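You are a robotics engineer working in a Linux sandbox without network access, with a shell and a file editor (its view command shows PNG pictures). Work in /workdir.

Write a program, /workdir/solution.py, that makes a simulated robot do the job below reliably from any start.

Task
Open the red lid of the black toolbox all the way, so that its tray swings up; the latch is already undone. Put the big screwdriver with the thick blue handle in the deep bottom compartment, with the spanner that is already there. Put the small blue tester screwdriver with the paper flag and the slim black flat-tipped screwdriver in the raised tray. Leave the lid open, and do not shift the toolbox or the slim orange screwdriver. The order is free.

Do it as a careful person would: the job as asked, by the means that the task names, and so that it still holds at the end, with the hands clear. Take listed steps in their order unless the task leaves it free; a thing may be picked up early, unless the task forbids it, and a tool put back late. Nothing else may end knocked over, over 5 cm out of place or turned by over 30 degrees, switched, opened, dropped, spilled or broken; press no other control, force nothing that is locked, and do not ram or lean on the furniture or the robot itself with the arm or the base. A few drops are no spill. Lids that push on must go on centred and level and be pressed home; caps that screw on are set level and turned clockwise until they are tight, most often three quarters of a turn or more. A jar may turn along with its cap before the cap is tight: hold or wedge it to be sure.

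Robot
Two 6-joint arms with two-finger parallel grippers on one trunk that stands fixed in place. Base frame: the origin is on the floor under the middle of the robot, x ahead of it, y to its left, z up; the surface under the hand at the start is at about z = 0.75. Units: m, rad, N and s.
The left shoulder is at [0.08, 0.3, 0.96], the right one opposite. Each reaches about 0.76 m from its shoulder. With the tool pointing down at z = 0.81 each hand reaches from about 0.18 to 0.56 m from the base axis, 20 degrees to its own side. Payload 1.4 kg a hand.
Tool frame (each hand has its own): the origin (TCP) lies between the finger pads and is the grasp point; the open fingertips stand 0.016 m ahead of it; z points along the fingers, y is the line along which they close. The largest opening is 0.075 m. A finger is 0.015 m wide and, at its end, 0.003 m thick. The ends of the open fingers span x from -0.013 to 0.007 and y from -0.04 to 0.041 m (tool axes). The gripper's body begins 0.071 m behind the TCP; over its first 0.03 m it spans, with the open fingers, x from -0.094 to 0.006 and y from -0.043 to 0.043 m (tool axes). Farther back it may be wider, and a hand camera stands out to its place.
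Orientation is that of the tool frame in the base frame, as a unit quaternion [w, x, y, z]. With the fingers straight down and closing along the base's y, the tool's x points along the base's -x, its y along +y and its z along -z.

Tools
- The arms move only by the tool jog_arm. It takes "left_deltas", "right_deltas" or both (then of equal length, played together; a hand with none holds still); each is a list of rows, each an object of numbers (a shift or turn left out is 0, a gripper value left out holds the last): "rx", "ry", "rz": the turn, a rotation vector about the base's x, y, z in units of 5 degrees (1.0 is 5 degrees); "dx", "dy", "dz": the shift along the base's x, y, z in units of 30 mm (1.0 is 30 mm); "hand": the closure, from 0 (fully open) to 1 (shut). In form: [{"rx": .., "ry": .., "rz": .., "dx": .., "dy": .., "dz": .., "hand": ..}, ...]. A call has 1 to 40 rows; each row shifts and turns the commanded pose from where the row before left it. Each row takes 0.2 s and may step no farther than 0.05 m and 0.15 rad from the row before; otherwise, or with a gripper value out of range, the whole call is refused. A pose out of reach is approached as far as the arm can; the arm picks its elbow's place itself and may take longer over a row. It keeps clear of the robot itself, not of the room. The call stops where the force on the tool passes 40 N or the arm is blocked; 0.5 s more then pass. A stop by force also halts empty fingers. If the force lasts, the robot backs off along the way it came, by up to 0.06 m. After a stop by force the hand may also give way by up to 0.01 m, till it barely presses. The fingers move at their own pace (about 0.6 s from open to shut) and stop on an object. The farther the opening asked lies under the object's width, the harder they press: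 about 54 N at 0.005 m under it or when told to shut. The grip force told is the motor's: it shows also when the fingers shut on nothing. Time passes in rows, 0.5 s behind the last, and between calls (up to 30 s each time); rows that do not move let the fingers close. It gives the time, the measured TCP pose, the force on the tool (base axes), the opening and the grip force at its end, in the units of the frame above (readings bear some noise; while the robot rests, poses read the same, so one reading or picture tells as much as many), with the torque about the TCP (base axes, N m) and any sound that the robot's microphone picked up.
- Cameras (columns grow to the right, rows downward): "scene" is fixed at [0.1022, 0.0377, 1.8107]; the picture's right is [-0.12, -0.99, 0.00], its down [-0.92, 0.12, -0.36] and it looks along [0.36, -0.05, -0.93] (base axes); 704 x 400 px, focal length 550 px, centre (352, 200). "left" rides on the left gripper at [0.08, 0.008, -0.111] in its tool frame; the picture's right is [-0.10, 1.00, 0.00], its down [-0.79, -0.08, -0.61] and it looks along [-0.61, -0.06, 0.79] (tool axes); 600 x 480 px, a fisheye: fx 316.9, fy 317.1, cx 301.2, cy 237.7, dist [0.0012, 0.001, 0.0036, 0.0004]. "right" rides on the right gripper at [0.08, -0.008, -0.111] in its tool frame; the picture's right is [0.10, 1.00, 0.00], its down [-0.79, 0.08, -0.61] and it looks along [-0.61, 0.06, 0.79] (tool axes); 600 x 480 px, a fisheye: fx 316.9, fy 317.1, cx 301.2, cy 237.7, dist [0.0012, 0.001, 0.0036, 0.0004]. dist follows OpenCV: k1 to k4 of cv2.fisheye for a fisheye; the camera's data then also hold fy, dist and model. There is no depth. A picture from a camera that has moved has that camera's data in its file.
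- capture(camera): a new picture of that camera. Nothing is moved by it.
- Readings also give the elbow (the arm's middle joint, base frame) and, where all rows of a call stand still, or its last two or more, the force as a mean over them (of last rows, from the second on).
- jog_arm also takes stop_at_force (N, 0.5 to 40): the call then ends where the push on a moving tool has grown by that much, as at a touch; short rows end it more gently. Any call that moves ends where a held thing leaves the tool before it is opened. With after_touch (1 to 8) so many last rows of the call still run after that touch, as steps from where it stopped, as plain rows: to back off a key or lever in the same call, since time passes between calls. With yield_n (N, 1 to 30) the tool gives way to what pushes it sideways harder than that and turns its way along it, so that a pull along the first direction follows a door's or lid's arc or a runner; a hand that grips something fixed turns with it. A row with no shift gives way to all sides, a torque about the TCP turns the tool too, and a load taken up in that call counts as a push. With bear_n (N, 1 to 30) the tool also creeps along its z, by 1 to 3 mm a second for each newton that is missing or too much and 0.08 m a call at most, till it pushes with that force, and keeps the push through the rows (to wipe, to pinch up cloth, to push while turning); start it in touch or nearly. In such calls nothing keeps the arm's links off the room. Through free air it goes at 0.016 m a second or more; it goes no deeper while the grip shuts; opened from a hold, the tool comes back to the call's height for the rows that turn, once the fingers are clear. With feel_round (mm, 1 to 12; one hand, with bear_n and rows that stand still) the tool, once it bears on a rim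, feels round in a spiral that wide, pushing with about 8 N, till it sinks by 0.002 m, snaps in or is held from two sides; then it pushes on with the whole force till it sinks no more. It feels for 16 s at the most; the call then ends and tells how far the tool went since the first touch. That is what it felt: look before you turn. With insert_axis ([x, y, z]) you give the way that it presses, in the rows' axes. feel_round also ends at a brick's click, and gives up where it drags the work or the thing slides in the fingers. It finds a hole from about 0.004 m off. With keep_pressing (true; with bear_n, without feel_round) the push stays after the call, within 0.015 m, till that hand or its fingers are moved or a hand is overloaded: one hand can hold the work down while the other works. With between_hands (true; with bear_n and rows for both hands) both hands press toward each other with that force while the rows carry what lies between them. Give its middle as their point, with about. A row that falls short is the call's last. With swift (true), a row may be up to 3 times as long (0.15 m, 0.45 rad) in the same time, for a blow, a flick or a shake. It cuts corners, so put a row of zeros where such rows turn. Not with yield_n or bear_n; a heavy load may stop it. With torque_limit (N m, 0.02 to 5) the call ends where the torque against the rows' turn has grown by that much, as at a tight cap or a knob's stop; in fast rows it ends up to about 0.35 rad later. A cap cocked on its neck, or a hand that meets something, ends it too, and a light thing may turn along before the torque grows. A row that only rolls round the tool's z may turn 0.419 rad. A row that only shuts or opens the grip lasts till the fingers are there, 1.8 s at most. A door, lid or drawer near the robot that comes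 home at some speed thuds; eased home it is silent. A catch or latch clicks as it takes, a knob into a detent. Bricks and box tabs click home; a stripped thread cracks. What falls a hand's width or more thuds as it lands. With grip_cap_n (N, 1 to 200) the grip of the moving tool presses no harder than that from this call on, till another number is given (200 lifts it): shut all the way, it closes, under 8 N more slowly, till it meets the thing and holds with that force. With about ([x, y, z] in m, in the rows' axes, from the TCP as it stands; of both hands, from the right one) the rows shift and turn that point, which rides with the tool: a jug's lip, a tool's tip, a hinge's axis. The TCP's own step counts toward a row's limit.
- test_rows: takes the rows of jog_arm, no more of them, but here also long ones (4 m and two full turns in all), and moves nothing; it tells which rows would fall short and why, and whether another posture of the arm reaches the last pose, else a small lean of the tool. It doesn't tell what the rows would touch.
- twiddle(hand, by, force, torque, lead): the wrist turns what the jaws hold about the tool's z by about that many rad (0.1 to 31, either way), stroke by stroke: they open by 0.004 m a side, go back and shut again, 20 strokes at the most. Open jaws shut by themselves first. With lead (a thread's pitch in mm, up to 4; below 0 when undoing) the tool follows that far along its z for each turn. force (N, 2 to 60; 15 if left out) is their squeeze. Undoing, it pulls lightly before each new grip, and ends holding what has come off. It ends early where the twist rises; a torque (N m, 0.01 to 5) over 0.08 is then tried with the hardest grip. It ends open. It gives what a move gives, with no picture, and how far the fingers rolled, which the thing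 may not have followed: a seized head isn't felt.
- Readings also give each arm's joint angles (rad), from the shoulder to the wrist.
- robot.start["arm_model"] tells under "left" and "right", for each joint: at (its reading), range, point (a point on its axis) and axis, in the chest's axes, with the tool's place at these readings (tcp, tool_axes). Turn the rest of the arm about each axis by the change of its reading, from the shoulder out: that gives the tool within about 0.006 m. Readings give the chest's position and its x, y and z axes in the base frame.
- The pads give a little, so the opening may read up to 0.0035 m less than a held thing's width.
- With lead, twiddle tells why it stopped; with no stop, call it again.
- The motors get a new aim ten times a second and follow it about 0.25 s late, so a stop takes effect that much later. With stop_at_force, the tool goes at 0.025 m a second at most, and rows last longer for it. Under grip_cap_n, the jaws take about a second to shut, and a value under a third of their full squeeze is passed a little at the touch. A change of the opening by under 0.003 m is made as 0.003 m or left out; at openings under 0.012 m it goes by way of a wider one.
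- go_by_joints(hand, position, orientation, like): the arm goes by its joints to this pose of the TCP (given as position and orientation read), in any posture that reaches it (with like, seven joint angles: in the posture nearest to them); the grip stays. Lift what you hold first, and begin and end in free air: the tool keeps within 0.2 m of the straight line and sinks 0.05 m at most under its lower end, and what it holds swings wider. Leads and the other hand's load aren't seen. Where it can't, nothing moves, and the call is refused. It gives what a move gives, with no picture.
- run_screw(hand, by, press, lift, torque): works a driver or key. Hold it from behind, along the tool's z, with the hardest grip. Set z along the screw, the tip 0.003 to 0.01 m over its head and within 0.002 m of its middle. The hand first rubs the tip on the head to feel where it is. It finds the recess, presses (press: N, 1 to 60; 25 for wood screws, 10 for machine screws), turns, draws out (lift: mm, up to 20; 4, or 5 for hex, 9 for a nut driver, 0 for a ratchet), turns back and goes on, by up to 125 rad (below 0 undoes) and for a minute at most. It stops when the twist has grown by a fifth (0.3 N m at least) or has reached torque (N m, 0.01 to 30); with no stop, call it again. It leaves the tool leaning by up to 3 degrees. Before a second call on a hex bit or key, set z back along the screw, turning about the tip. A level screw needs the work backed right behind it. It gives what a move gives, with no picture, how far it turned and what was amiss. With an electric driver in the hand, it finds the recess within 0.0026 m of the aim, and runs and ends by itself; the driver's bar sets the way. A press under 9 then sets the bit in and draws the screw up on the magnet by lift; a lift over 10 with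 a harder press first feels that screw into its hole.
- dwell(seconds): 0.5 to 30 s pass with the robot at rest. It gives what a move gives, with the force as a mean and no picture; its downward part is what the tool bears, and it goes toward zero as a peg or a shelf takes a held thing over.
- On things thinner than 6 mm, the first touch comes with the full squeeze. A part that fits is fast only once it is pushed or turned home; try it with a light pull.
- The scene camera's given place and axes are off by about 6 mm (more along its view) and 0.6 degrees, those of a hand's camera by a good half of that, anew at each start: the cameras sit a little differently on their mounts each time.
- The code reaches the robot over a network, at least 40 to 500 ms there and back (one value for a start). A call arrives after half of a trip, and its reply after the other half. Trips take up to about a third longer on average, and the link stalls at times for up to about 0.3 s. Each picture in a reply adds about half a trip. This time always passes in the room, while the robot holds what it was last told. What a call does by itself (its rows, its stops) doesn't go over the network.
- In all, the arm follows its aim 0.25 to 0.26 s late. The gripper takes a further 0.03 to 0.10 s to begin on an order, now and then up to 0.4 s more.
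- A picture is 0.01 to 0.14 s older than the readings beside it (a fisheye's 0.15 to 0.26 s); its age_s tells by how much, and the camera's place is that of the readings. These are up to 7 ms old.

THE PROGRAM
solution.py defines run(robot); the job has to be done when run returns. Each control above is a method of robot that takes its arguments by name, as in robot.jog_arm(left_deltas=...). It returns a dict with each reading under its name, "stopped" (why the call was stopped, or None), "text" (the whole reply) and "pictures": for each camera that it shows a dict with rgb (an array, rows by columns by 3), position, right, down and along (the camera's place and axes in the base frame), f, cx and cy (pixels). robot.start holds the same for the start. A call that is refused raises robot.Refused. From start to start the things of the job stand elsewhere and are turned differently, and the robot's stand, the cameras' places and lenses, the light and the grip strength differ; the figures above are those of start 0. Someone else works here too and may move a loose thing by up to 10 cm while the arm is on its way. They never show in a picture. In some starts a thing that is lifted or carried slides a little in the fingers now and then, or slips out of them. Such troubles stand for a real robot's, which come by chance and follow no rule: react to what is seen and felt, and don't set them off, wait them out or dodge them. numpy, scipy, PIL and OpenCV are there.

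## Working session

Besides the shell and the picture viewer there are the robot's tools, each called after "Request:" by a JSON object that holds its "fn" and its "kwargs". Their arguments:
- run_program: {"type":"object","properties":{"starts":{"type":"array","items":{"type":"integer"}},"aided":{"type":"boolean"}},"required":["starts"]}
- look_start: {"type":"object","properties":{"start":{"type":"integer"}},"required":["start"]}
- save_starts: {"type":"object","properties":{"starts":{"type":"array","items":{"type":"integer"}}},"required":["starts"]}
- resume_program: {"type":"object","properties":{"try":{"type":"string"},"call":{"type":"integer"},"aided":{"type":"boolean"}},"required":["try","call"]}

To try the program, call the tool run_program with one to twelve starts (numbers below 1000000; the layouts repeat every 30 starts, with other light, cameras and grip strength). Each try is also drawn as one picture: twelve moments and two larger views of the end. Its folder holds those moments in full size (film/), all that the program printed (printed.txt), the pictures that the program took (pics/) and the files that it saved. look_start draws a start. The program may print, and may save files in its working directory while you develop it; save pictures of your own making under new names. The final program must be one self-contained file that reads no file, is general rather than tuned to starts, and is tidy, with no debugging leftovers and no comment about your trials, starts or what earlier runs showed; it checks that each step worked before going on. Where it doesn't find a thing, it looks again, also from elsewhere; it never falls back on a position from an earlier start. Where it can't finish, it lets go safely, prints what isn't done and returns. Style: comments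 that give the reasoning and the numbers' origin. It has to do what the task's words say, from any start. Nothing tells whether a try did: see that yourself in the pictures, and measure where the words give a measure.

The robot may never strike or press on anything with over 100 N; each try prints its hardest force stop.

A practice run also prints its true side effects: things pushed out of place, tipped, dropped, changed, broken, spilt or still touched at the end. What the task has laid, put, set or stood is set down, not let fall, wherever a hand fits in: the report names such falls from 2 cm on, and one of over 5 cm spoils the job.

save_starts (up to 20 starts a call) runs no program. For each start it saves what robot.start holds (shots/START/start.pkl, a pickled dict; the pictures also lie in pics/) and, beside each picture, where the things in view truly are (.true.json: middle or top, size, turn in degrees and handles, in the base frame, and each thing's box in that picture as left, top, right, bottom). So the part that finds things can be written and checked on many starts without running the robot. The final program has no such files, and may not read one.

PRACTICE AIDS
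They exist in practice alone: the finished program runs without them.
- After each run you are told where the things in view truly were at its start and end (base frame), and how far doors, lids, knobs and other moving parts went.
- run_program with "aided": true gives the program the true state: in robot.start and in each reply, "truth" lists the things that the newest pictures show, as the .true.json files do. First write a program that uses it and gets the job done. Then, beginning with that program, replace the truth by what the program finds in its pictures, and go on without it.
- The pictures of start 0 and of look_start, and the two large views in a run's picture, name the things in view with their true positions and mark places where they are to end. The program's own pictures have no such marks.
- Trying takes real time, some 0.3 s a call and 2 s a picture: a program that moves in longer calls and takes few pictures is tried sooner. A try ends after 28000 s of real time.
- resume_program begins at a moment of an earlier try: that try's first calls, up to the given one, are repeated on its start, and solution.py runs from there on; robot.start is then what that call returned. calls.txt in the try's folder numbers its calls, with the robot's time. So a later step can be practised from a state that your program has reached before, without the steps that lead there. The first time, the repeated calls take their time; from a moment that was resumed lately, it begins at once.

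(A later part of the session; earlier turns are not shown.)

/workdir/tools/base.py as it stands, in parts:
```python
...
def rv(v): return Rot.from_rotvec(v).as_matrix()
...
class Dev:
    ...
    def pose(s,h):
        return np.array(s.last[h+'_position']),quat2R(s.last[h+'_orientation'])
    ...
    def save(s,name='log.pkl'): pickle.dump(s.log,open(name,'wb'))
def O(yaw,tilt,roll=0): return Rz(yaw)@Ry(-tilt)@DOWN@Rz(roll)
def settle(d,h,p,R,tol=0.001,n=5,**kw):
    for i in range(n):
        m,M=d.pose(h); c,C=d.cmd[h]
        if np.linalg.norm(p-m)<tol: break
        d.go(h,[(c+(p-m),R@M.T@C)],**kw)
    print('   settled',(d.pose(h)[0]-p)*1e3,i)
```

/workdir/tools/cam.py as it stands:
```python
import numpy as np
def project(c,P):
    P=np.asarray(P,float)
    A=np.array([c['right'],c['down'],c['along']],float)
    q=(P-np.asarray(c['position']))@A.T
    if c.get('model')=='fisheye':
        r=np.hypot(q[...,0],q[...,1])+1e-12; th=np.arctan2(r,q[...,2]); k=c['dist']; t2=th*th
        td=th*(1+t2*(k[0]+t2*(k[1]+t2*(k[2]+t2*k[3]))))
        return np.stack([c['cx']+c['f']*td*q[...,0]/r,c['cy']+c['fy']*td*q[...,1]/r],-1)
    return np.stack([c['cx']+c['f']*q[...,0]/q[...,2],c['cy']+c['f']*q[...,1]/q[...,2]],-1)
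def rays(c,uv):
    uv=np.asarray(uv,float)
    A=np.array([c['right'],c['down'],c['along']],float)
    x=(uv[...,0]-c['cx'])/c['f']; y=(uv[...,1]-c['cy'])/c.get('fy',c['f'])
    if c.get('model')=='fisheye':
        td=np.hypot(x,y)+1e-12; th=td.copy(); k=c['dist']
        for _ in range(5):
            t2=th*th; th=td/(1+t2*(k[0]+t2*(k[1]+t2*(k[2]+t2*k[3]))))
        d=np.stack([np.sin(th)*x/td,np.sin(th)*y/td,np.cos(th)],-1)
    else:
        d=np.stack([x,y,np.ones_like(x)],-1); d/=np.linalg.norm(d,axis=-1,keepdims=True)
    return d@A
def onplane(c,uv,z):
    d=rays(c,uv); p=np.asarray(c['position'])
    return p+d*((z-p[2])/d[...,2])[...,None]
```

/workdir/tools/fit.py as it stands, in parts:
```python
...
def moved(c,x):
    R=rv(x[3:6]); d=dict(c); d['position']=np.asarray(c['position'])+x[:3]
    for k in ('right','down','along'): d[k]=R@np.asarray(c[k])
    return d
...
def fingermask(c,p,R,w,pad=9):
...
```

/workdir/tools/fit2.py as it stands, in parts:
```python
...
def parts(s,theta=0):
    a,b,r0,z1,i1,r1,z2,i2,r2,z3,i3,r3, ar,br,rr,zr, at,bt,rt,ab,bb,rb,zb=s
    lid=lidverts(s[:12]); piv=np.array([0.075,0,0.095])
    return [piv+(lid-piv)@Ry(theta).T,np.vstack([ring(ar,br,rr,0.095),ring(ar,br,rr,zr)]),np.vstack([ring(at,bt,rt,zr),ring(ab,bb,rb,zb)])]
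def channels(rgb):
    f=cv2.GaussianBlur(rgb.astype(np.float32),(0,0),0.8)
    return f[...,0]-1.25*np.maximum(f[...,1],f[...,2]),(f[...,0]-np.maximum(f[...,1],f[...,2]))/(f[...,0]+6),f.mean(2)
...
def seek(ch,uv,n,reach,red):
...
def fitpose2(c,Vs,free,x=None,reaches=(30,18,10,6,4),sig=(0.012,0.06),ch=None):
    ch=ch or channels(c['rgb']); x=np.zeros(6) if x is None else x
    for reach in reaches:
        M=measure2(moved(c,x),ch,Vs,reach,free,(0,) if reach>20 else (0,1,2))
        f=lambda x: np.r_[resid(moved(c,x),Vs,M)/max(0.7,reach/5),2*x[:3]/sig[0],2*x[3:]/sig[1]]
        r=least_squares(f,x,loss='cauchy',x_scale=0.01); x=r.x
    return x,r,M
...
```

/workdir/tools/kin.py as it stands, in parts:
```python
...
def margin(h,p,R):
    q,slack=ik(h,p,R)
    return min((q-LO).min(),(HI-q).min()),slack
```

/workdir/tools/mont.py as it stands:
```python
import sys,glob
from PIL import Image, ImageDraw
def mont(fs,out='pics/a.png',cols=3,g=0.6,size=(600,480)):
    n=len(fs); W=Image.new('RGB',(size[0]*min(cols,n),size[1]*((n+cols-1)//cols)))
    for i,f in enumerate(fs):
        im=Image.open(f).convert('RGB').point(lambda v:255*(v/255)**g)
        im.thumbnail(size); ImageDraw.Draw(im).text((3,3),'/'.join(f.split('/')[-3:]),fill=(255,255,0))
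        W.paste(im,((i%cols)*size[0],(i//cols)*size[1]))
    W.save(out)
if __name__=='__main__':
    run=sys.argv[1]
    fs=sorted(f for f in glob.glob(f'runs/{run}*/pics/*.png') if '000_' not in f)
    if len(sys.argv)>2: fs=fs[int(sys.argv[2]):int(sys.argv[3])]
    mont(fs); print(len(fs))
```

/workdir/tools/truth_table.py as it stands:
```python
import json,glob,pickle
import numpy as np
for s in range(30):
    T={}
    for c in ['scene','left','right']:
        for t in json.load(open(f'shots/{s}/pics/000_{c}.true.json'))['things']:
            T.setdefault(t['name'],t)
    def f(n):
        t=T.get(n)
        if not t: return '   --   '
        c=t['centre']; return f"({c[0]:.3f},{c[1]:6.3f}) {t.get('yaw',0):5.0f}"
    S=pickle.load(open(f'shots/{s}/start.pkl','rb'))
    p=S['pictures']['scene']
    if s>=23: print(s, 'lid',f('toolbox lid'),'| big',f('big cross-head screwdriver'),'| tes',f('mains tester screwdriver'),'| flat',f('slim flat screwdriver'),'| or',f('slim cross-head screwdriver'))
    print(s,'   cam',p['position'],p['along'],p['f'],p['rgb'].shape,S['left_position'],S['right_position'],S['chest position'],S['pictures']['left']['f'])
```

View /workdir/start0/pics/000_scene.png

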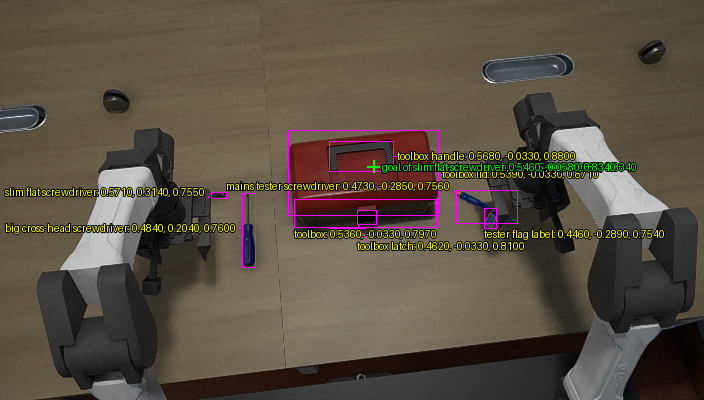

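```bash
cd /workdir; ls runs/007_start0 runs/007_start0/pics; python3 tools/mont.py 007; cat runs/007_start0/printed.txt | head -50; cat shots/0/*scene*.true.json 2>/dev/null | head -c 3500; ls shots/0 shots/0/pics
```

```text
runs/007_start0:
calls.txt
film
film.png
log.pkl
pics
printed.txt
solution.py

runs/007_start0/pics:
000_left.json
000_left.png
000_right.json
000_right.png
000_scene.json
000_scene.png
002_right.json
002_right.png
011_right.json
011_right.png
018_right.json
018_right.png
021_right.json
021_right.png
024_right.json
024_right.png
026_right.json
026_right.png
028_right.json
028_right.png
031_right.json
031_right.png
033_right.json
033_right.png
035_right.json
035_right.png
038_right.json
038_right.png
040_right.json
040_right.png
044_right.json
044_right.png
046_right.json
046_right.png
049_right.json
049_right.png
050_scene.json
050_scene.png
16
right t 3.5 cmd [ 0.429 -0.033  0.875] err mm [0.9 2.6 6.4] deg [ 0.573  -0.6451  0.1134] F [-1.2, 0.0, 2.4] w 0.0749 [0.759, 0.389, 0.0, 1.897, 0.211, 2.079, 0.59] []
[ 0.0015 -0.0245 -0.0118 -0.0238 -0.0478  0.0867]
off [ 0.0011 -0.0132 -0.0057]
right t 5.6 cmd [ 0.4396 -0.0198  0.8605] err mm [-2.3718  0.4129  2.1242] deg [ 0.0553 -0.2426  0.3395] F [-2.6, -3.3, 0.6] w 0.053 [0.761, 0.499, 0.0, 1.78, 0.304, 2.084, 0.702] []
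right t 6.8 cmd [ 0.4419 -0.0202  0.8584] err mm [-3.1437  0.6258  3.3484] deg [ 0.1633 -0.2312  0.5758] F [-3.0, -3.4, 0.5] w 0.053 [0.757, 0.508, 0.0, 1.77, 0.309, 2.082, 0.702] []
right t 7.8 cmd [ 0.4427 -0.0204  0.8571] err mm [-2.3155  0.0387  1.9727] deg [-0.075  -0.1991  0.4346] F [-2.9, -0.6, 0.5] w 0.053 [0.756, 0.518, 0.0, 1.763, 0.309, 2.087, 0.702] []
right t 8.9 cmd [ 0.4419 -0.0199  0.8585] err mm [-1.0873  0.1516  1.2969] deg [-0.2463 -0.1741  0.4399] F [-4.3, -4.5, -1.1] w 0.053 [0.757, 0.518, 0.0, 1.759, 0.311, 2.087, 0.703] []
right t 9.9 cmd [ 0.4407 -0.02    0.8592] err mm [0.0408 0.6645 0.8211] deg [-0.3769 -0.1491  0.3387] F [-1.3, 0.0, 0.1] w 0.053 [0.757, 0.518, 0.0, 1.759, 0.311, 2.087, 0.705] []
right t 11.0 cmd [ 0.4395 -0.0205  0.8597] err mm [ 0.969   0.8774 -1.5547] deg [-0.2525 -0.1357  0.213 ] F [2.0, 3.2, -1.3] w 0.053 [0.756, 0.517, 0.0, 1.77, 0.298, 2.084, 0.703] []
   settled [ 0.9282  0.2129 -2.3758] 4
right t 12.6 cmd [ 0.4506 -0.0207  0.859 ] err mm [-1.0028 -0.5097  3.4696] deg [ 0.2934 -0.6483 -0.1179] F [-5.6, -4.8, -0.2] w 0.053 [0.738, 0.524, 0.0, 1.747, 0.298, 2.077, 0.691] []
right t 13.6 cmd [ 0.4526 -0.0193  0.854 ] err mm [-1.6747 -0.1968  6.9938] deg [ 0.3841 -0.5254 -0.1341] F [-5.4, -3.8, 1.6] w 0.0528 [0.738, 0.539, 0.0, 1.724, 0.318, 2.075, 0.688] []
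right t 14.7 cmd [ 0.4532 -0.0196  0.8505] err mm [-2.2465  0.116   9.318 ] deg [ 0.3249 -0.3974 -0.0861] F [-4.3, -2.9, 2.1] w 0.053 [0.738, 0.541, 0.0, 1.724, 0.314, 2.073, 0.686] []
right t 15.8 cmd [ 0.4538 -0.0199  0.8482] err mm [-2.7183  0.8289  9.9422] deg [ 0.2299 -0.1206  0.0715] F [-5.1, -3.7, 2.7] w 0.053 [0.738, 0.546, 0.0, 1.723, 0.311, 2.072, 0.682] []
right t 16.8 cmd [ 0.4543 -0.0206  0.8475] err mm [-2.7901  1.5418 10.4664] deg [0.1588 0.1523 0.4844] F [-3.1, 0.4, 3.9] w 0.053 [0.737, 0.546, 0.0, 1.724, 0.307, 2.068, 0.677] []
   settled [-0.0718  0.7129  0.5242] 4
right t 19.3 cmd [ 0.4543 -0.0206  0.8475] err mm [-0.7901 -0.7582  4.1664] deg [-0.156  -0.0848 -0.0039] F [-1.2, 2.0, 2.1] w 0.0385 [0.733, 0.56, 0.0, 1.73, 0.291, 2.079, 0.681] []
right t 20.4 cmd [ 0.4543 -0.0206  0.8475] err mm [-0.7901 -0.6582  4.0664] deg [-0.156  -0.0848 -0.0039] F [-3.2, -0.4, 1.5] w 0.0385 [0.735, 0.562, 0.0, 1.73, 0.291, 2.079, 0.681] []
15 (np.float64(1.054916511826291), np.float64(0.11442325981791218))
STOP stopped in row 3 (right hand): the held thing left the tool; the commanded pose is now the measured one
right t 23.0 cmd [ 0.4578 -0.0198  0.8962] err mm [ -2.5611   1.1129 -12.3258] deg [-0.7369  0.2555  0.0484] F [-0.9, 0.0, -2.1] w 0.0182 [0.73, 0.534, 0.0, 1.62, 0.452, 2.058, 0.682] []
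   lid {'name': 'toolbox lid', 'centre': [0.543, -0.029, 0.871], 'handles': [[0.467, -0.027, 0.849]], 'moves': 'turns', 'axis': [0.03, 1.0, 0.0], 'pivot': [0.618, -0.031, 0.845], 'now': -0.0, 'shut_open': [0.0, 120.0]} {'name': 'toolbox tray inside', 'top': [0.549, -0.054, 0.834], 'size': [0.188, 0.058], 'yaw': -91.0}
30 (np.float64(0.8747157855854006), np.float64(0.08433134378527712))
right t 24.9 cmd [ 0.4737 -0.0198  0.9321] err mm [-3.2964  1.1129 -7.0824] deg [-0.2223 -0.792  -0.3566] F [-5.8, -4.3, -1.6] w 0.0005 [0.702, 0.536, 0.0, 1.447, 0.618, 2.035, 0.668] []
   lid {'name': 'toolbox lid', 'centre': [0.543, -0.029, 0.871], 'handles': [[0.467, -0.027, 0.849]], 'moves': 'turns', 'axis': [0.03, 1.0, 0.0], 'pivot': [0.618, -0.031, 0.845], 'now': -0.0, 'shut_open': [0.0, 120.0]} {'name': 'toolbox tray inside', 'top': [0.549, -0.054, 0.834], 'size': [0.188, 0.058], 'yaw': -91.0}
45 (np.float64(0.6821021124776898), np.float64(0.04903375749736122))
right t 27.1 cmd [ 0.4983 -0.0198  0.9626] err mm [-4.4974  1.1129 -8.9235] deg [-0.3675 -0.7984 -0.1498] F [-6.0, -5.3, -2.4] w 0.0005 [0.663, 0.618, 0.0, 1.194, 0.794, 2.0, 0.641] []
   lid {'name': 'toolbox lid', 'centre': [0.543, -0.029, 0.871], 'handles': [[0.467, -0.027, 0.849]], 'moves': 'turns', 'axis': [0.03, 1.0, 0.0], 'pivot': [0.618, -0.031, 0.845], 'now': -0.0, 'shut_open': [0.0, 120.0]} {'name': 'toolbox tray inside', 'top': [0.549, -0.054, 0.834], 'size': [0.188, 0.058], 'yaw': -91.0}
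60 (np.float64(0.423326127432041), np.float64(0.011290052799314387))
right t 29.2 cmd [ 0.5299 -0.0198  0.9858] err mm [-2.594   2.4129 -7.9892] deg [-0.598  -0.3638 -0.3389] F [-10.1, -8.2, -5.3] w 0.0005 [0.618, 0.822, 0.0, 0.742, 1.058, 1.962, 0.609] []
   lid {'name': 'toolbox lid', 'centre': [0.543, -0.029, 0.871], 'handles': [[0.467, -0.027, 0.849]], 'moves': 'turns', 'axis': [0.03, 1.0, 0.0], 'pivot': [0.618, -0.031, 0.845], 'now': -0.0, 'shut_open': [0.0, 120.0]} {'name': 'toolbox tray inside', 'top': [0.549, -0.054, 0.834], 'size': [0.188, 0.058], 'yaw': -91.0}
75 (np.float64(0.2052), np.float64(-0.02649868702359659))
right t 31.2 cmd [ 0.5663 -0.0198  1.    ] err mm [-23.0398   0.9129 -17.5221] deg [-0.5514 -1.1431 -0.0685] F [-0.1, 0.8, 0.3] w 0.0005 [0.593, 1.002, 0.0, 0.38, 1.241, 1.939, 0.588] []
   lid {'name': 'toolbox lid', 'centre': [0.543, -0.029, 0.871], 'handles': [[0.467, -0.027, 0.849]], 'moves': 'turns', 'axis': [0.03, 1.0, 0.0], 'pivot': [0.618, -0.031, 0.845], 'now': -0.0, 'shut_open': [0.0, 120.0]} {'name': 'toolbox tray inside', 'top': [0.549, -0.054, 0.834], 'size': [0.188, 0.058], 'yaw': -91.0}
90 (np.float64(0.2052), np.float64(-0.06233760880155259))
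right t 32.8 cmd [ 0.6052 -0.0198  1.0044] err mm [-60.7585   1.1129 -18.6734] deg [-0.3414 -3.1236 -0.1107] F [-3.6, -2.9, 0.0] w 0.0005 [0.593, 1.009, 0.0, 0.358, 1.25, 1.939, 0.586] []
   lid {'name': 'toolbox lid', 'centre': [0.543, -0.029, 0.871], 'handles': [[0.467, -0.027, 0.849]], 'moves': 'turns', 'axis': [0.03, 1.0, 0.0], 'pivot': [0.618, -0.031, 0.845], 'now': -0.0, 'shut_open': [0.0, 120.0]} {'name': 'toolbox tray inside', 'top': [0.549, -0.054, 0.834], 'size': [0.188, 0.058], 'yaw': -91.0}
105 (np.float64(0.2052), np.float64(-0.09460991539450025))
right t 34.4 cmd [ 0.6437 -0.0198  0.9986] err mm [-99.2126   0.1129 -19.6674] deg [-0.9132 -3.8729 -0.1482] F [1.5, 2.7, 1.0] w 0.0005 [0.592, 1.011, 0.0, 0.377, 1.241, 1.939, 0.585] []
   lid {'name': 'toolbox lid', 'centre': [0.543, -0.029, 0.871], 'handles': [[0.467, -0.027, 0.849]], 'moves': 'turns', 'axis': [0.03, 1.0, 0.0], 'pivot': [0.618, -0.031, 0.845], 'now': -0.0, 'shut_open': [0.0, 120.0]} {'name': 'toolbox tray inside', 'top': [0.549, -0.054, 0.834], 'size': [0.188, 0.058], 'yaw': -91.0}
118 (np.float64(0.2052), np.float64(-0.11869647942307116))
right t 35.9 cmd [ 0.6749 -0.0198  0.9856] err mm [-130.284    -0.0871   -7.0237] deg [-1.1377 -5.1625 -0.1999] F [-2.4, 0.3, -1.2] w 0.0005 [0.59, 1.009, 0.0, 0.379, 1.239, 1.939, 0.585] []
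   lid {'name': 'toolbox lid', 'centre': [0.543, -0.029, 0.871], 'handles': [[0.467, -0.027, 0.849]], 'moves': 'turns', 'axis': [0.03, 1.0, 0.0], 'pivot': [0.618, -0.031, 0.845], 'now': -0.0, 'shut_open': [0.0, 120.0]} {'name': 'toolbox tray inside', 'top': [0.549, -0.054, 0.834], 'size': [0.188, 0.058], 'yaw': -91.0}
right t 38.1 cmd [ 0.6749 -0.0198  0.9856] err mm [-128.684    -0.0871   -1.3237] deg [-0.5205 -5.5557  0.0862] F [-4.3, -2.5, -1.3] w 0.0746 [0.586, 1.031, 0.0, 0.312, 1.269, 1.929, 0.578] []
right t 40.3 cmd [ 0.5249 -0.0198  1.0256] err mm [-127.184     0.6129   -8.7237] deg [-0.9305 -4.5637  0.4524] F [6.2, 7.7, 4.0] w 0.0746 [0.794, 0.379, 0.0, 1.272, 1.059, 2.019, 0.775] []
right t 42.5 cmd [ 0.469 -0.033  0.95 ] err mm [-130.6   -0.9   -9. ] deg [-0.6967 -5.0358  0.0239] F [3.5, 4.2, 1.8] w 0.0746 [0.796, 0.335, 0.0, 1.578, 0.988, 1.826, 0.763] []
right t 45.6 cmd [ 0.389 -0.283  0.95 ] err mm [-126.1    0.4   -7.2] deg [-0.4695 -5.6199  0.0538] F [-0.5, 2.3, 0.5] w 0.0746 [0.101, -0.433, 0.0, 2.309, 0.909, 1.614, 0.091] []
[{'name': 'toolbox lid', 'centre': [0.543, -0.029, 0.871], 'handles': [[0.467, -0.027, 0.849]], 'moves': 'turns', 'axis': [0.03, 1.0, 0.0], 'pivot': [0.618, -0.031, 0.845], 'now': -0.0, 'shut_open': [0.0, 120.0]}, {'name': 'big cross-head screwdriver', 'centre': [0.484, 0.204, 0.76], 'size': [0.159, 0.028, 0.024], 'yaw': -2.0, 'tilt': 3, 'foot_top_z': [0.744, 0.776]}, {'name': 'mains tester screwdriver', 'centre': [0.473, -0.285, 0.756], 'size': [0.137, 0.015, 0.013], 'yaw': -125.0, 'tilt': 2, 'foot_top_z': [0.746, 0.765]}, {'name': 'toolbox tray inside', 'top': [0.549, -0.054, 0.834], 'size': [0.188, 0.058], 'yaw': -91.0}, {'name': 'slim flat screwdriver', 'centre': [0.571, 0.314, 0.755], 'size': [0.135, 0.012, 0.01], 'yaw': 85.0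, 'tilt': 0, 'foot_top_z': [0.75, 0.76]}, {'name': 'tester flag label', 'centre': [0.446, -0.289, 0.754], 'moves': 'turns', 'axis': [-0.57, -0.82, -0.04], 'pivot': [0.472, -0.287, 0.756], 'now': 4.0, 'shut_open': [0.0, 170.0]}, {'name': 'toolbox latch', 'centre': [0.466, -0.027, 0.81], 'handles': [[0.465, -0.027, 0.801]], 'moves': 'turns', 'axis': [-0.03, -1.0, 0.0], 'pivot': [0.467, -0.027, 0.828], 'now': 160.0, 'shut_open': [0.0, 160.0]}, {'name': 'toolbox handle', 'centre': [0.572, -0.03, 0.88], 'handles': [[0.58, -0.03, 0.88]], 'moves': 'turns', 'axis': [-0.03, -1.0, 0.0], 'pivot': [0.544, -0.029, 0.88], 'now': -0.0, 'shut_open': [0.0, 90.0]}, {'name': 'toolbox', 'centre': [0.54, -0.029, 0.797], 'size': [0.277, 0.154, 0.095], 'yaw': -91.0, 'tilt': 0, 'foot_top_z': [0.75, 0.845]}, {'name': 'slim cross-head screwdriver', 'centre': [0.608, -0.433, 0.755], 'size': [0.136, 0.012, 0.01], 'yaw': 0.0, 'tilt': 3, 'foot_top_z': [0.746, 0.763]}]
shots/0:
pics
start.pkl

shots/0/pics:
000_left.json
000_left.png
000_left.true.json
000_right.json
000_right.png
000_right.true.json
000_scene.json
000_scene.png
000_scene.true.json
```

View /workdir/runs/007_start0/pics/011_right.png

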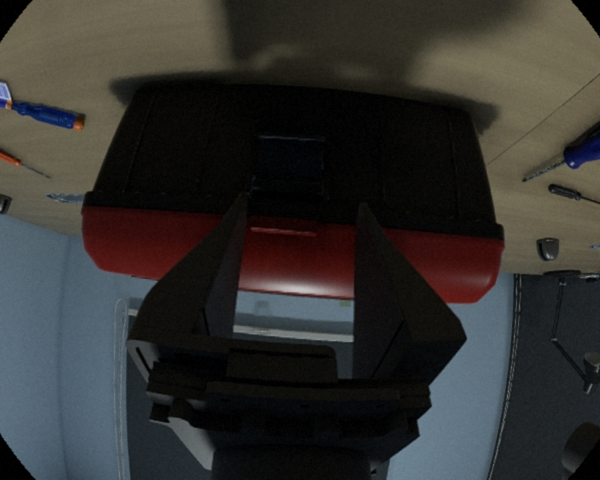

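```bash
cd /workdir; cat shots/0/pics/000_scene.true.json | head -c 4000; python3 tools/truth_table.py | head -70
```

```text
{"time_s": 0.0, "things": [{"name": "toolbox lid", "centre": [0.539, -0.033, 0.871], "handles": [[0.463, -0.033, 0.849]], "moves": "turns", "axis": [0.0, 1.0, 0.0], "pivot": [0.614, -0.033, 0.845], "now": -0.0, "shut_open": [0.0, 120.0], "box": [288, 130, 438, 215]}, {"name": "big cross-head screwdriver", "centre": [0.484, 0.204, 0.76], "size": [0.159, 0.028, 0.024], "yaw": -2.0, "tilt": 3, "foot_top_z": [0.744, 0.776], "box": [242, 193, 255, 267]}, {"name": "mains tester screwdriver", "centre": [0.473, -0.285, 0.756], "size": [0.137, 0.015, 0.013], "yaw": -125.0, "tilt": 2, "foot_top_z": [0.746, 0.765], "box": [456, 190, 517, 223]}, {"name": "toolbox tray inside", "top": [0.546, -0.058, 0.834], "size": [0.188, 0.058], "yaw": -90.0}, {"name": "slim flat screwdriver", "centre": [0.571, 0.314, 0.755], "size": [0.135, 0.012, 0.01], "yaw": 85.0, "tilt": 0, "foot_top_z": [0.75, 0.76], "box": [211, 192, 226, 198]}, {"name": "tester flag label", "centre": [0.446, -0.289, 0.754], "moves": "turns", "axis": [-0.57, -0.82, -0.04], "pivot": [0.472, -0.287, 0.756], "now": 4.0, "shut_open": [0.0, 170.0], "box": [484, 208, 496, 228]}, {"name": "slim cross-head screwdriver", "centre": [0.608, -0.433, 0.755], "size": [0.136, 0.012, 0.01], "yaw": 0.0, "tilt": 3, "foot_top_z": [0.746, 0.763]}, {"name": "toolbox latch", "centre": [0.462, -0.033, 0.81], "handles": [[0.461, -0.033, 0.801]], "moves": "turns", "axis": [0.0, -1.0, 0.0], "pivot": [0.463, -0.033, 0.828], "now": 160.0, "shut_open": [0.0, 160.0], "box": [357, 210, 376, 224]}, {"name": "toolbox handle", "centre": [0.568, -0.033, 0.88], "handles": [[0.576, -0.033, 0.88]], "moves": "turns", "axis": [0.0, -1.0,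 0.0], "pivot": [0.54, -0.033, 0.88], "now": -0.0, "shut_open": [0.0, 90.0], "box": [329, 141, 393, 171]}, {"name": "toolbox", "centre": [0.536, -0.033, 0.797], "size": [0.277, 0.154, 0.095], "yaw": -90.0, "tilt": 0, "foot_top_z": [0.75, 0.845], "box": [294, 199, 436, 227]}]}0    cam [0.1022 0.0377 1.8107] [ 0.3606 -0.0451 -0.9316] 549.5 (400, 704, 3) [0.3994, 0.3025, 0.8849] [0.3971, -0.303, 0.8837] [0.0, -0.0001, 0.9601] 316.9
1    cam [0.2693 0.1761 1.8452] [ 0.0723 -0.1422 -0.9872] 484.0 (400, 704, 3) [0.3963, 0.3015, 0.8859] [0.3947, -0.2996, 0.8843] [-0.0, -0.0, 0.9601] 316.9
2    cam [ 0.149  -0.2326  1.8684] [ 0.2707  0.1052 -0.9569] 549.5 (400, 704, 3) [0.3968, 0.2998, 0.8857] [0.3973, -0.2996, 0.8847] [-0.0001, 0.0001, 0.9601] 316.9
3    cam [0.293  0.0648 1.8817] [ 0.0779 -0.0552 -0.9954] 408.2 (400, 704, 3) [0.3999, 0.3012, 0.8861] [0.3934, -0.3025, 0.8844] [-0.0001, 0.0, 0.96] 316.9
4    cam [0.8227 0.6658 1.5703] [-0.4239 -0.5992 -0.6792] 460.5 (400, 704, 3) [0.3935, 0.2972, 0.8888] [0.3975, -0.3034, 0.8847] [0.0, 0.0, 0.96] 316.9
5    cam [ 0.4149 -0.2833  1.8954] [-0.0228  0.2125 -0.9769] 413.8 (400, 704, 3) [0.3972, 0.3029, 0.8855] [0.3978, -0.2993, 0.8842] [0.0001, 0.0001, 0.9599] 316.9
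6    cam [0.5618 0.0868 1.9062] [-0.0562 -0.1939 -0.9794] 549.5 (400, 704, 3) [0.3979, 0.3006, 0.8857] [0.3992, -0.3007, 0.8847] [0.0, -0.0, 0.9599] 316.9
7    cam [ 0.4467 -0.2943  1.8633] [ 0.0311  0.1821 -0.9828] 436.9 (400, 704, 3) [0.3965, 0.3029, 0.8857] [0.3981, -0.299, 0.8849] [-0.0, 0.0, 0.9601] 316.9
8    cam [0.3187 0.0147 1.8718] [ 0.1326 -0.0259 -0.9908] 549.5 (400, 704, 3) [0.394, 0.2996, 0.887] [0.3981, -0.2995, 0.8842] [-0.0, 0.0, 0.96] 316.9
9    cam [0.1355 0.0857 1.8362] [ 0.2431 -0.0607 -0.9681] 526.7 (400, 704, 3) [0.3933, 0.3005, 0.8908] [0.3961, -0.3027, 0.8844] [-0.0001, 0.0001, 0.96] 316.9
10    cam [ 0.1198 -0.0821  1.7832] [ 0.3697  0.1652 -0.9143] 549.5 (400, 704, 3) [0.3982, 0.2994, 0.8846] [0.3976, -0.2994, 0.8841] [-0.0, 0.0001, 0.9601] 316.9
11    cam [ 0.4764 -0.4374  2.2058] [-0.0289  0.2708 -0.9622] 549.5 (400, 704, 3) [0.3979, 0.2999, 0.8854] [0.3977, -0.3004, 0.8844] [-0.0002, 0.0, 0.9599] 316.9
12    cam [0.7569 0.0961 1.7933] [-0.3589 -0.0819 -0.9298] 542.7 (400, 704, 3) [0.3976, 0.2998, 0.8847] [0.399, -0.303, 0.8846] [0.0001, -0.0002, 0.96] 316.9
13    cam [ 0.4207 -0.6233  1.5989] [ 0.012   0.6038 -0.797 ] 452.8 (400, 704, 3) [0.3943, 0.297, 0.8876] [0.3961, -0.3033, 0.8838] [-0.0002, 0.0, 0.96] 316.9
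14    cam [0.401  0.2812 1.8834] [ 0.0291 -0.2481 -0.9683] 434.2 (400, 704, 3) [0.3971, 0.3005, 0.8854] [0.3975, -0.3005, 0.8846] [0.0, 0.0001, 0.96] 316.9
15    cam [0.5896 0.2537 1.8598] [-0.1866 -0.1042 -0.9769] 549.5 (400, 704, 3) [0.3966, 0.301, 0.8864] [0.3977, -0.3005, 0.8855] [0.0001, -0.0001, 0.96] 316.9
16    cam [ 0.2525 -0.334   1.85  ] [ 0.1011  0.2497 -0.963 ] 483.9 (400, 704, 3) [0.3938, 0.3004, 0.8913] [0.3986, -0.301, 0.8855] [0.0001, 0.0002, 0.96] 316.9
17    cam [0.1584 0.3968 2.1173] [ 0.2594 -0.2975 -0.9188] 549.5 (400, 704, 3) [0.3938, 0.303, 0.8893] [0.3971, -0.3028, 0.8846] [-0.0, -0.0001, 0.96] 316.9
18    cam [ 0.6475 -0.273   2.1903] [-0.2299  0.1309 -0.9644] 549.5 (400, 704, 3) [0.3991, 0.2994, 0.8855] [0.3979, -0.299, 0.8846] [-0.0, 0.0001, 0.96] 316.9
19    cam [0.3248 0.0664 1.8129] [ 0.1665 -0.1077 -0.9801] 483.9 (400, 704, 3) [0.3979, 0.3006, 0.8855] [0.3976, -0.3021, 0.8846] [-0.0001, 0.0001, 0.9601] 316.9
20    cam [ 0.3714 -0.204   2.2674] [ 0.0419  0.0874 -0.9953] 549.5 (400, 704, 3) [0.398, 0.3023, 0.8847] [0.3932, -0.3033, 0.8847] [-0.0001, -0.0001, 0.96] 316.9
21    cam [ 0.2807 -0.0643  1.8809] [ 0.0749  0.1317 -0.9885] 387.1 (400, 704, 3) [0.394, 0.3003, 0.8875] [0.3978, -0.302, 0.8844] [-0.0001, -0.0, 0.9599] 316.9
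22    cam [ 0.4745 -0.1931  1.8085] [ 0.0093  0.2972 -0.9548] 466.1 (400, 704, 3) [0.3977, 0.2992, 0.8849] [0.3986, -0.3032, 0.8846] [0.0, 0.0002, 0.9598] 316.9
23 lid (0.649,-0.100)     0 | big (0.531, 0.264)   -86 | tes (0.635,-0.371)   -78 | flat (0.539, 0.145)  -169 | or (0.718,-0.500)     0
23    cam [0.5162 0.2121 1.8623] [ 0.0156 -0.2631 -0.9647] 430.2 (400, 704, 3) [0.3985, 0.3015, 0.8857] [0.3977, -0.2997, 0.8846] [-0.0001, -0.0002, 0.9599] 316.9
24 lid (0.539,-0.298)     0 | big (0.481,-0.036)   126 | tes (0.475,-0.516)  -133 | flat (0.576,-0.077)   -92 | or (0.608,-0.698)     0
24    cam [ 0.4373 -0.293   1.9475] [ 0.0201  0.1339 -0.9908] 421.8 (400, 704, 3) [0.3986, 0.2995, 0.8854] [0.2, -0.6236, 0.8824] [0.0, -0.0001, 0.96] 316.9
25 lid (0.589,-0.079)     0 | big (0.538, 0.174)    99 | tes (0.605,-0.328)   -56 | flat (0.656, 0.213)   132 | or (0.658,-0.479)     0
25    cam [0.5235 0.2278 1.826 ] [-0.0442 -0.2703 -0.9618] 476.6 (400, 704, 3) [0.3971, 0.2975, 0.8847] [0.3969, -0.2995, 0.8839] [0.0001, -0.0, 0.96] 316.9
26 lid (0.589, 0.101)     0 | big (0.521, 0.367)  -147 | tes (0.510,-0.076)   -13 | flat (0.670, 0.344)   -49 | or (0.658,-0.299)     0
26    cam [ 0.589  -0.0608  1.8467] [-0.1485  0.1993 -0.9686] 549.5 (400, 704, 3) [0.3993, 0.2984, 0.8846] [0.3978, -0.3029, 0.8843] [0.0, -0.0, 0.9601] 316.9
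27 lid (0.552,-0.100)     0 | big (0.526, 0.182)   105 | tes (0.659,-0.411)   -15 | flat (0.669, 0.128)    -9 | or (0.621,-0.500)     0
27    cam [ 0.1942 -0.3008  1.85  ] [ 0.3319  0.2214 -0.917 ] 549.5 (400, 704, 3) [0.3966, 0.3003, 0.8854] [0.3983, -0.3008, 0.8845] [0.0, -0.0002, 0.96] 316.9
28 lid (0.589,-0.020)     0 | big (0.562, 0.184)   165 | tes (0.564,-0.307)  -163 | flat (0.585, 0.312)   -38 | or (0.658,-0.420)     0
28    cam [0.5023 0.1753 1.8516] [-0.0168 -0.173  -0.9848] 425.7 (400, 704, 3) [0.3975, 0.3032, 0.8858] [0.3981, -0.3029, 0.8847] [-0.0001, 0.0001, 0.9602] 316.9
29 lid (0.539, 0.042)     0 | big (0.476, 0.313)    98 | tes (0.537,-0.251)    59 | flat (0.574, 0.323)   -54 | or (0.608,-0.358)     0
29    cam [ 0.6973 -0.3282  2.1367] [-0.164   0.2706 -0.9486] 549.5 (400, 704, 3) [0.3941, 0.2991, 0.888] [0.3979, -0.2977, 0.8842] [-0.0, 0.0001, 0.9601] 316.9
```

```bash
cd /workdir; cat > /tmp/h1.py <<'E'
import sys,json,glob
sys.path.insert(0,'tools')
from kin import *
L={}
for s in range(30):
    T={}
    for f in glob.glob(f'shots/{s}/pics/*.true.json'):
        for t in json.load(open(f))['things']: T[t['name']]=t
    L[s]=T
import pickle; pickle.dump(L,open('/tmp/L.pkl','wb'))
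for s,T in L.items():
    o=np.array(T['toolbox lid']['centre']); o[2]=0.75
    out=[]
    for h in ('right','left'):
      for roll in (90,-90):
        best=None
        for tilt in (90,85,80,75,70,60):
            for yaw in sorted(range(-35,36,5),key=abs):
                R=O(yaw,tilt,roll); sg=-np.sign(R[2,1])
                tip=np.array([0.001,sg*0.0375,0.015])
                m=min(margin(h,o+[x,0,0.089]-R@tip,R)[0] for x in (-0.10,-0.07))
                sl=margin(h,o+[-0.07,0,0.089]-R@tip,R)[1]
                if m>0.12 and sl>0.02: best=(tilt,yaw); break
            if best: break
        out.append(best)
    print(s,o[:2],out)
E
python3 /tmp/h1.py; python3 -c "
import sys; sys.path.insert(0,'tools')
from kin import *
print(O(0,90,90).round(2))"
```

```text
0 [ 0.539 -0.033] [(85, -15), (90, -15), (90, 0), (85, 0)]
1 [ 0.416 -0.1  ] [None, (85, -10), (90, 0), (85, -5)]
2 [ 0.489 -0.215] [(75, 35), (85, -30), (90, -5), (90, 0)]
3 [ 0.459 -0.05 ] [(75, 5), (85, 0), (90, 0), (85, 0)]
4 [ 0.539 -0.077] [(85, -20), (90, -25), (90, 0), (90, 10)]
5 [ 0.455 -0.05 ] [(75, 5), (85, 0), (90, 0), (85, 0)]
6 [ 0.589 -0.16 ] [(85, -30), (90, -35), (90, 0), (90, 0)]
7 [ 0.589 -0.195] [(85, -35), (85, -20), (90, -10), (90, 0)]
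8 [ 0.539 -0.037] [(85, -15), (90, -15), (90, 0), (85, 0)]
9 [0.484 0.   ] [(85, -10), (85, 0), (85, 0), (85, 10)]
10 [0.539 0.044] [(85, 0), (90, 0), (90, 20), (85, 15)]
11 [ 0.53 -0.05] [(85, -15), (90, -20), (90, 0), (85, 0)]
12 [0.539 0.011] [(85, -5), (90, -5), (90, 10), (85, 10)]
13 [ 0.573 -0.05 ] [(85, -15), (90, -15), (90, 0), (90, 15)]
14 [0.539 0.029] [(85, 0), (90, 0), (90, 15), (85, 15)]
15 [0.539 0.145] [(90, 0), (90, 0), (85, 15), (85, 30)]
16 [ 0.489 -0.182] [(70, 25), (85, -25), (90, 0), (90, 0)]
17 [ 0.579 -0.05 ] [(85, -15), (90, -10), (90, 0), (90, 10)]
18 [ 0.489 -0.225] [(75, 30), (85, -30), (90, -5), (90, 0)]
19 [ 0.662 -0.05 ] [(90, -20), (90, 0), (90, 0), (90, 0)]
20 [ 0.489 -0.203] [(75, 35), (85, -25), (90, 0), (90, 0)]
21 [0.492 0.   ] [(85, -10), (90, -10), (90, 10), (85, 10)]
22 [0.589 0.052] [(90, -10), (90, 0), (90, 10), (85, 15)]
23 [ 0.649 -0.1  ] [(90, -35), (90, -10), (90, 0), (90, 0)]
24 [ 0.539 -0.298] [(80, 30), (80, -30), (90, -35), (90, -10)]
25 [ 0.589 -0.079] [(85, -20), (90, -15), (90, 0), (90, 0)]
26 [0.589 0.101] [(90, 0), (90, 0), (90, 25), (85, 20)]
27 [ 0.552 -0.1  ] [(85, -25), (85, -5), (90, 0), (90, 0)]
28 [ 0.589 -0.02 ] [(85, -5), (90, -5), (90, 0), (90, 20)]
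29 [0.539 0.042] [(85, 0), (90, 0), (90, 15), (85, 15)]
[[-0.  0.  1.]
 [ 1.  0.  0.]
 [-0.  1. -0.]]
```

```bash
cd /workdir; cat > tools/mk.sh <<'E'
#!/bin/bash
# builds an experiment into solution.py
cat tools/base.py tools/cam.py tools/kin.py tools/fit.py tools/fit2.py tools/cal.py "$@" | grep -v '^from \(cam\|base\|kin\|fit\|fit2\|cal\) import' > solution.py
E
cat > tools/cal.py <<'E'
from fit2 import *
S=np.array([69.8,137.9,13.8,119.6,5.2,10.4,123.9,7.2,12.7,132.5,13.3,13.3,69.2,138.5,15.1,85.3,67.3,135.0,15.9,61.9,127.2,15.4,2.7])*1e-3
FL=[([[7,-39.3,14.5],[7,-43,-10],[7,-57.2,-46]],[0,-1,0]),([[-41.4,-37.5,-40],[-20.3,-37.5,-3],[-6.2,-37.5,15]],[0,1,0]),
    ([[-4,37.5,15],[-19.4,37.5,-3],[-43.8,37.5,-40]],[0,-1,0]),([[7,58.9,-50],[7,43.1,-10],[7,39.3,14.5]],[0,1,0]),
    ([[7,-24,-65.2],[7,-5,-65.2]],[0,0,1]),([[7,2,-75.3],[7,18,-75.3]],[0,0,1])]
def nominal(h):
    m=np.array([1,1 if h=='left' else -1,1])
    return dict(position=np.array([0.0804,0.0079,-0.111])*m,right=np.array([-0.0982,0.9952,0])*m*m[1],down=np.array([-0.7871,-0.0778,-0.612])*m,along=np.array([-0.609,-0.060,0.7909])*m)
def calib(h,pic):
    c=dict(pic); c.update(nominal(h)); m=np.array([1,1 if h=='right' else -1,1]); ch=channels(pic['rgb'])
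    P=[];T=[];Out=[]
    for v,o in FL:
        v=np.array(v)*1e-3
        for a,b in zip(v,v[1:]):
            n=max(2,int(np.linalg.norm(b-a)/0.002))
            for t in (np.arange(n)+.5)/n: P.append(a+(b-a)*t); T.append(b-a); Out.append(o)
    P,T,Out=np.array(P)*m,np.array(T)*m,np.array(Out)*m
    x=np.zeros(6)
    for reach in (16,10,6,4,3):
        cc=moved(c,x); uv=project(cc,P); t=project(cc,P+T*1e-3)-uv; t/=np.linalg.norm(t,axis=1)[:,None]; n=np.c_[t[:,1],-t[:,0]]
        n*=np.sign((n*(project(cc,P+Out*1e-3)-uv)).sum(1))[:,None]
        hit,ok=seek(ch,uv,n,reach,False)
        f=lambda x: np.r_[((project(moved(c,x),P)-hit)*n).sum(1)[ok]/max(0.7,reach/5),2*x[:3]/0.003,2*x[3:]/0.006]
        r=least_squares(f,x,loss='cauchy',x_scale=0.01); x=r.x
    print('calib',h,x[:3]*1e3,np.degrees(x[3:]),ok.sum(),np.median(abs(r.fun)))
    cc=moved(c,x); return {k:cc[k] for k in ('position','right','down','along')}
def placed(pic,mount,p,R):
    c=dict(pic); c['position']=p+R@mount['position']
    for k in ('right','down','along'): c[k]=R@mount[k]
    return c
E
cat > tools/e5.py <<'E'
def run(robot):
    d=Dev(robot)
    T={t['name']:t for t in robot.start['truth']}
    o=np.array(T['toolbox lid']['centre']); o[2]=0.75
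    h='right'
    mount=calib(h,robot.start['pictures'][h])
    st=dict(D=np.eye(3),off=np.zeros(3))
    def snap(fit=True,theta=0):
        r=d.snap(h); p,R=d.pose(h); c=placed(r['pictures'][h],mount,p,R); r['state']=d.last; r['mount']=mount
        T={t['name']:t for t in r['truth']}
        print('   lid',T.get('toolbox lid',{}).get('now'),T.get('toolbox',{}).get('centre'),T.get('toolbox tray inside'))
        if not fit: return
        x0=np.r_[st['off']+st['D']@(c['position']-p)-(c['position']-p),Rot.from_matrix(st['D']).as_rotvec()]
        x,rr,M=fitpose2(c,[V+o for V in parts(S,theta)],fingermask(c,p,R,d.last[h+'_gripper_width']),x0)
        D=rv(x[3:]); tcp=c['position']+x[:3]+D@(p-c['position']); st.update(D=D,off=tcp-p)
        print('off',st['off']*1e3,np.degrees(x[3:]),[len(m[1]) for m in M],np.median(abs(rr.fun)))
        print('tip',(tcp+D@R@tip-o)*1e3)
    Rt=O(-8,87,-90); sg=-np.sign(Rt[2,1]); tip=np.array([0.001,sg*0.0375,0.0145])
    def at(q,Rt=Rt): return o+np.array(q)-Rt@tip-st['off'],st['D'].T@Rt
    p,R=d.cmd[h]
    d.go(h,[(p+[0,0,0.08],R),(o+[-0.14,-0.1,0.22],O(0,45,-45)),at([-0.12,0,0.13]),at([-0.11,0,0.10])])
    snap()
    d.go(h,[at([-0.087,0,0.091])]); settle(d,h,*at([-0.087,0,0.091]),tol=0.002,n=3); snap()
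    settle(d,h,*at([-0.071,0,0.091]),tol=0.0015,n=3); snap()
    lag=d.cmd[h][0]-d.pose(h)[0]
    def go(pts):
        way=[(at(q)[0]+lag,at(q)[1]) for q in pts]; print([margin(h,*w) for w in way[-1:]]); d.go(h,way,step=0.012); snap(False)
    rim=lambda th,ins: [0.075-0.145*np.cos(np.radians(th))+ins,0,0.095+0.145*np.sin(np.radians(th))]
    go([rim(0,0),rim(8,0)])
    go([rim(8,0.008),rim(15,0.012)])
    go([rim(22,0.015),rim(30,0.015)])
    go([rim(38,0.02),rim(45,0.025)])
    go([[0.03,0,0.205]])
    go([[0.06,0,0.205]])
    go([[0.09,0,0.205]])
    go([[0.115,0,0.2]])
    d.snap('scene')
    go([[0.135,0,0.19]])
    go([[0.155,0,0.185]])
    go([[-0.05,0,0.2]])
    d.go(h,[(o+[-0.12,0,0.2],O(0,45))]); snap(False)
    d.go(h,[(o+[-0.07,0,0.2],O(0,15))]); snap(False)
    d.go(h,[(o+[-0.15,-0.25,0.2],O(0,15))]); snap(False)
    print(d.snap('scene')['truth'])
    d.save()
E
bash tools/mk.sh tools/e5.py; python3 -c "import solution"
```

```text
(no output)
```

Request:
{"fn": "run_program", "kwargs": {"starts": [0], "aided": true}}

```text
start 0: the program ran to its end; ended at 46 s after 37 calls; force stops 0; side effects: none; picture: runs/008_start0/film.png
truly, at the start (base frame, m): toolbox lid middle [0.539, -0.033, 0.871], turned to -0.0 degrees (shut 0.0, open 120.0); big cross-head screwdriver middle [0.484, 0.204, 0.76], turned -2.0 degrees; mains tester screwdriver middle [0.473, -0.285, 0.756], turned -125.0 degrees; toolbox tray inside top [0.546, -0.058, 0.834], turned -90.0 degrees; slim flat screwdriver middle [0.571, 0.314, 0.755], turned 85.0 degrees; tester flag label middle [0.446, -0.289, 0.754], turned to 4.0 degrees (shut 0.0, open 170.0); slim cross-head screwdriver middle [0.608, -0.433, 0.755], turned 0.0 degrees; toolbox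 latch middle [0.462, -0.033, 0.81], turned to 160.0 degrees (shut 0.0, open 160.0); toolbox handle middle [0.568, -0.033, 0.88], turned to -0.0 degrees (shut 0.0, open 90.0); toolbox middle [0.536, -0.033, 0.797], turned -90.0 degrees
truly, at the end (base frame, m): toolbox lid middle [0.704, -0.047, 0.897], turned to 120.0 degrees (shut 0.0, open 120.0); big cross-head screwdriver middle [0.484, 0.204, 0.76], turned -2.0 degrees; toolbox bottom top [0.559, -0.03, 0.754], turned -96.0 degrees; mains tester screwdriver middle [0.473, -0.285, 0.756], turned -125.0 degrees; toolbox tray inside top [0.649, -0.065, 0.862], turned -96.0 degrees; slim flat screwdriver middle [0.571, 0.314, 0.755], turned 85.0 degrees; tester flag label middle [0.446, -0.289, 0.754], turned to 4.0 degrees (shut 0.0, open 170.0); right tray link middle [0.597, -0.165, 0.851], turned to 120.0 degrees (shut 0.0, open 120.0); left tray link middle [0.627, 0.093, 0.851], turned to 120.0 degrees (shut 0.0, open 120.0); toolbox latch middle [0.494, -0.023, 0.81], turned to 160.0 degrees (shut 0.0, open 160.0); slim cross-head screwdriver middle [0.608, -0.433, 0.755], turned 0.0 degrees; toolbox middle [0.567, -0.031, 0.797], turned -96.0 degrees; adjustable spanner middle [0.574, -0.032, 0.761], turned -97.0 degrees; toolbox tray middle [0.653, -0.037, 0.866], turned to 120.0 degrees (shut 0.0, open 120.0); toolbox handle middle [0.698, -0.046, 0.867], turned to 0.0 degrees (shut 0.0, open 90.0)
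truly, parts that move: toolbox lid turns from 0 (shut) to 120 (open) degrees: -0 at the start, -0 to 120 on the way, 120 at the end; tester flag label turns from 0 (shut) to 170 (open) degrees: 4 at the start, 4 to 4 on the way, 4 at the end; toolbox latch turns from 0 (shut) to 160 (open) degrees: 160 at the start, 160 to 160 on the way, 160 at the end; toolbox handle turns from 0 (shut) to 90 (open) degrees: -0 at the start, -0 to -0 on the way, 0 at the end; toolbox tray turns from 0 (shut) to 120 (open) degrees: 3.4 at the start, 3.4 to 120 on the way, 120 at the end; right tray link turns from 0 (shut) to 120 (open) degrees: 22.4 at the start, 22.4 to 120 on the way, 120 at the end; left tray link turns from 0 (shut) to 120 (open) degrees: 64.3 at the start, 64.3 to 120 on the way, 120 at the end
entre': [0.704, -0.047, 0.897], 'handles': [[0.723, -0.049, 0.974]], 'moves': 'turns', 'axis': [0.11, 0.99, 0.0], 'pivot': [0.645, -0.04, 0.845], 'now': 120.0, 'shut_open': [0.0, 120.0]}, {'name': 'big cross-head screwdriver', 'centre': [0.484, 0.204, 0.76], 'size': [0.159, 0.028, 0.024], 'yaw': -2.0, 'tilt': 3, 'foot_top_z': [0.744, 0.776]}, {'name': 'toolbox bottom', 'top': [0.559, -0.03, 0.754], 'size': [0.232, 0.092], 'yaw': -96.0}, {'name': 'mains tester screwdriver', 'centre': [0.473, -0.285, 0.756], 'size': [0.137, 0.015, 0.013], 'yaw': -125.0, 'tilt': 2, 'foot_top_z': [0.746, 0.765]}, {'name': 'toolbox tray inside', 'top': [0.649, -0.065, 0.862], 'size': [0.188, 0.058], 'yaw': -96.0}, {'name': 'slim flat screwdriver', 'centre': [0.571, 0.314, 0.755], 'size': [0.135, 0.012, 0.01], 'yaw': 85.0, 'tilt': 0, 'foot_top_z': [0.75, 0.76]}, {'name': 'tester flag label', 'centre': [0.446, -0.289, 0.754], 'moves': 'turns', 'axis': [-0.57, -0.82, -0.04], 'pivot': [0.472, -0.287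, 0.756], 'now': 4.0, 'shut_open': [0.0, 170.0]}, {'name': 'right tray link', 'centre': [0.597, -0.165, 0.851], 'moves': 'turns', 'axis': [0.11, 0.99, 0.0], 'pivot': [0.582, -0.164, 0.833], 'now': 120.0, 'shut_open': [0.0, 120.0]}, {'name': 'left tray link', 'centre': [0.627, 0.093, 0.851], 'moves': 'turns', 'axis': [0.11, 0.99, 0.0], 'pivot': [0.612, 0.095, 0.833], 'now': 120.0, 'shut_open': [0.0, 120.0]}, {'name': 'toolbox latch', 'centre': [0.494, -0.023, 0.81], 'handles': [[0.493, -0.023, 0.801]], 'moves': 'turns', 'axis': [-0.11, -0.99, 0.0], 'pivot': [0.495, -0.023, 0.828], 'now': 160.0, 'shut_open': [0.0, 160.0]}, {'name': 'slim cross-head screwdriver', 'centre': [0.608, -0.433, 0.755], 'size': [0.136, 0.012, 0.01], 'yaw': 0.0, 'tilt': 3, 'foot_top_z': [0.746, 0.763]}, {'name': 'toolbox', 'centre': [0.567, -0.031, 0.797], 'size': [0.277, 0.154, 0.095], 'yaw': -96.0, 'tilt': 0, 'foot_top_z': [0.75, 0.845]}, {'name': 'adjustable spanner', 'centre': [0.574, -0.032, 0.761], 'size': [0.208, 0.056, 0.015], 'yaw': -97.0, 'tilt': 0, 'foot_top_z': [0.753, 0.769], 'handles': [[0.579, 0.005, 0.759]]}, {'name': 'toolbox tray', 'centre': [0.653, -0.037, 0.866], 'moves': 'turns', 'axis': [-0.11, -0.99, 0.0], 'pivot': [0.674, -0.043, 0.881], 'now': 120.0, 'shut_open': [0.0, 120.0]}, {'name': 'toolbox handle', 'centre': [0.698, -0.046, 0.867], 'handles': [[0.694, -0.045, 0.86]], 'moves': 'turns', 'axis': [-0.11, -0.99, 0.0], 'pivot': [0.712, -0.047, 0.891], 'now': 0.0, 'shut_open': [0.0, 90.0]}]
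```

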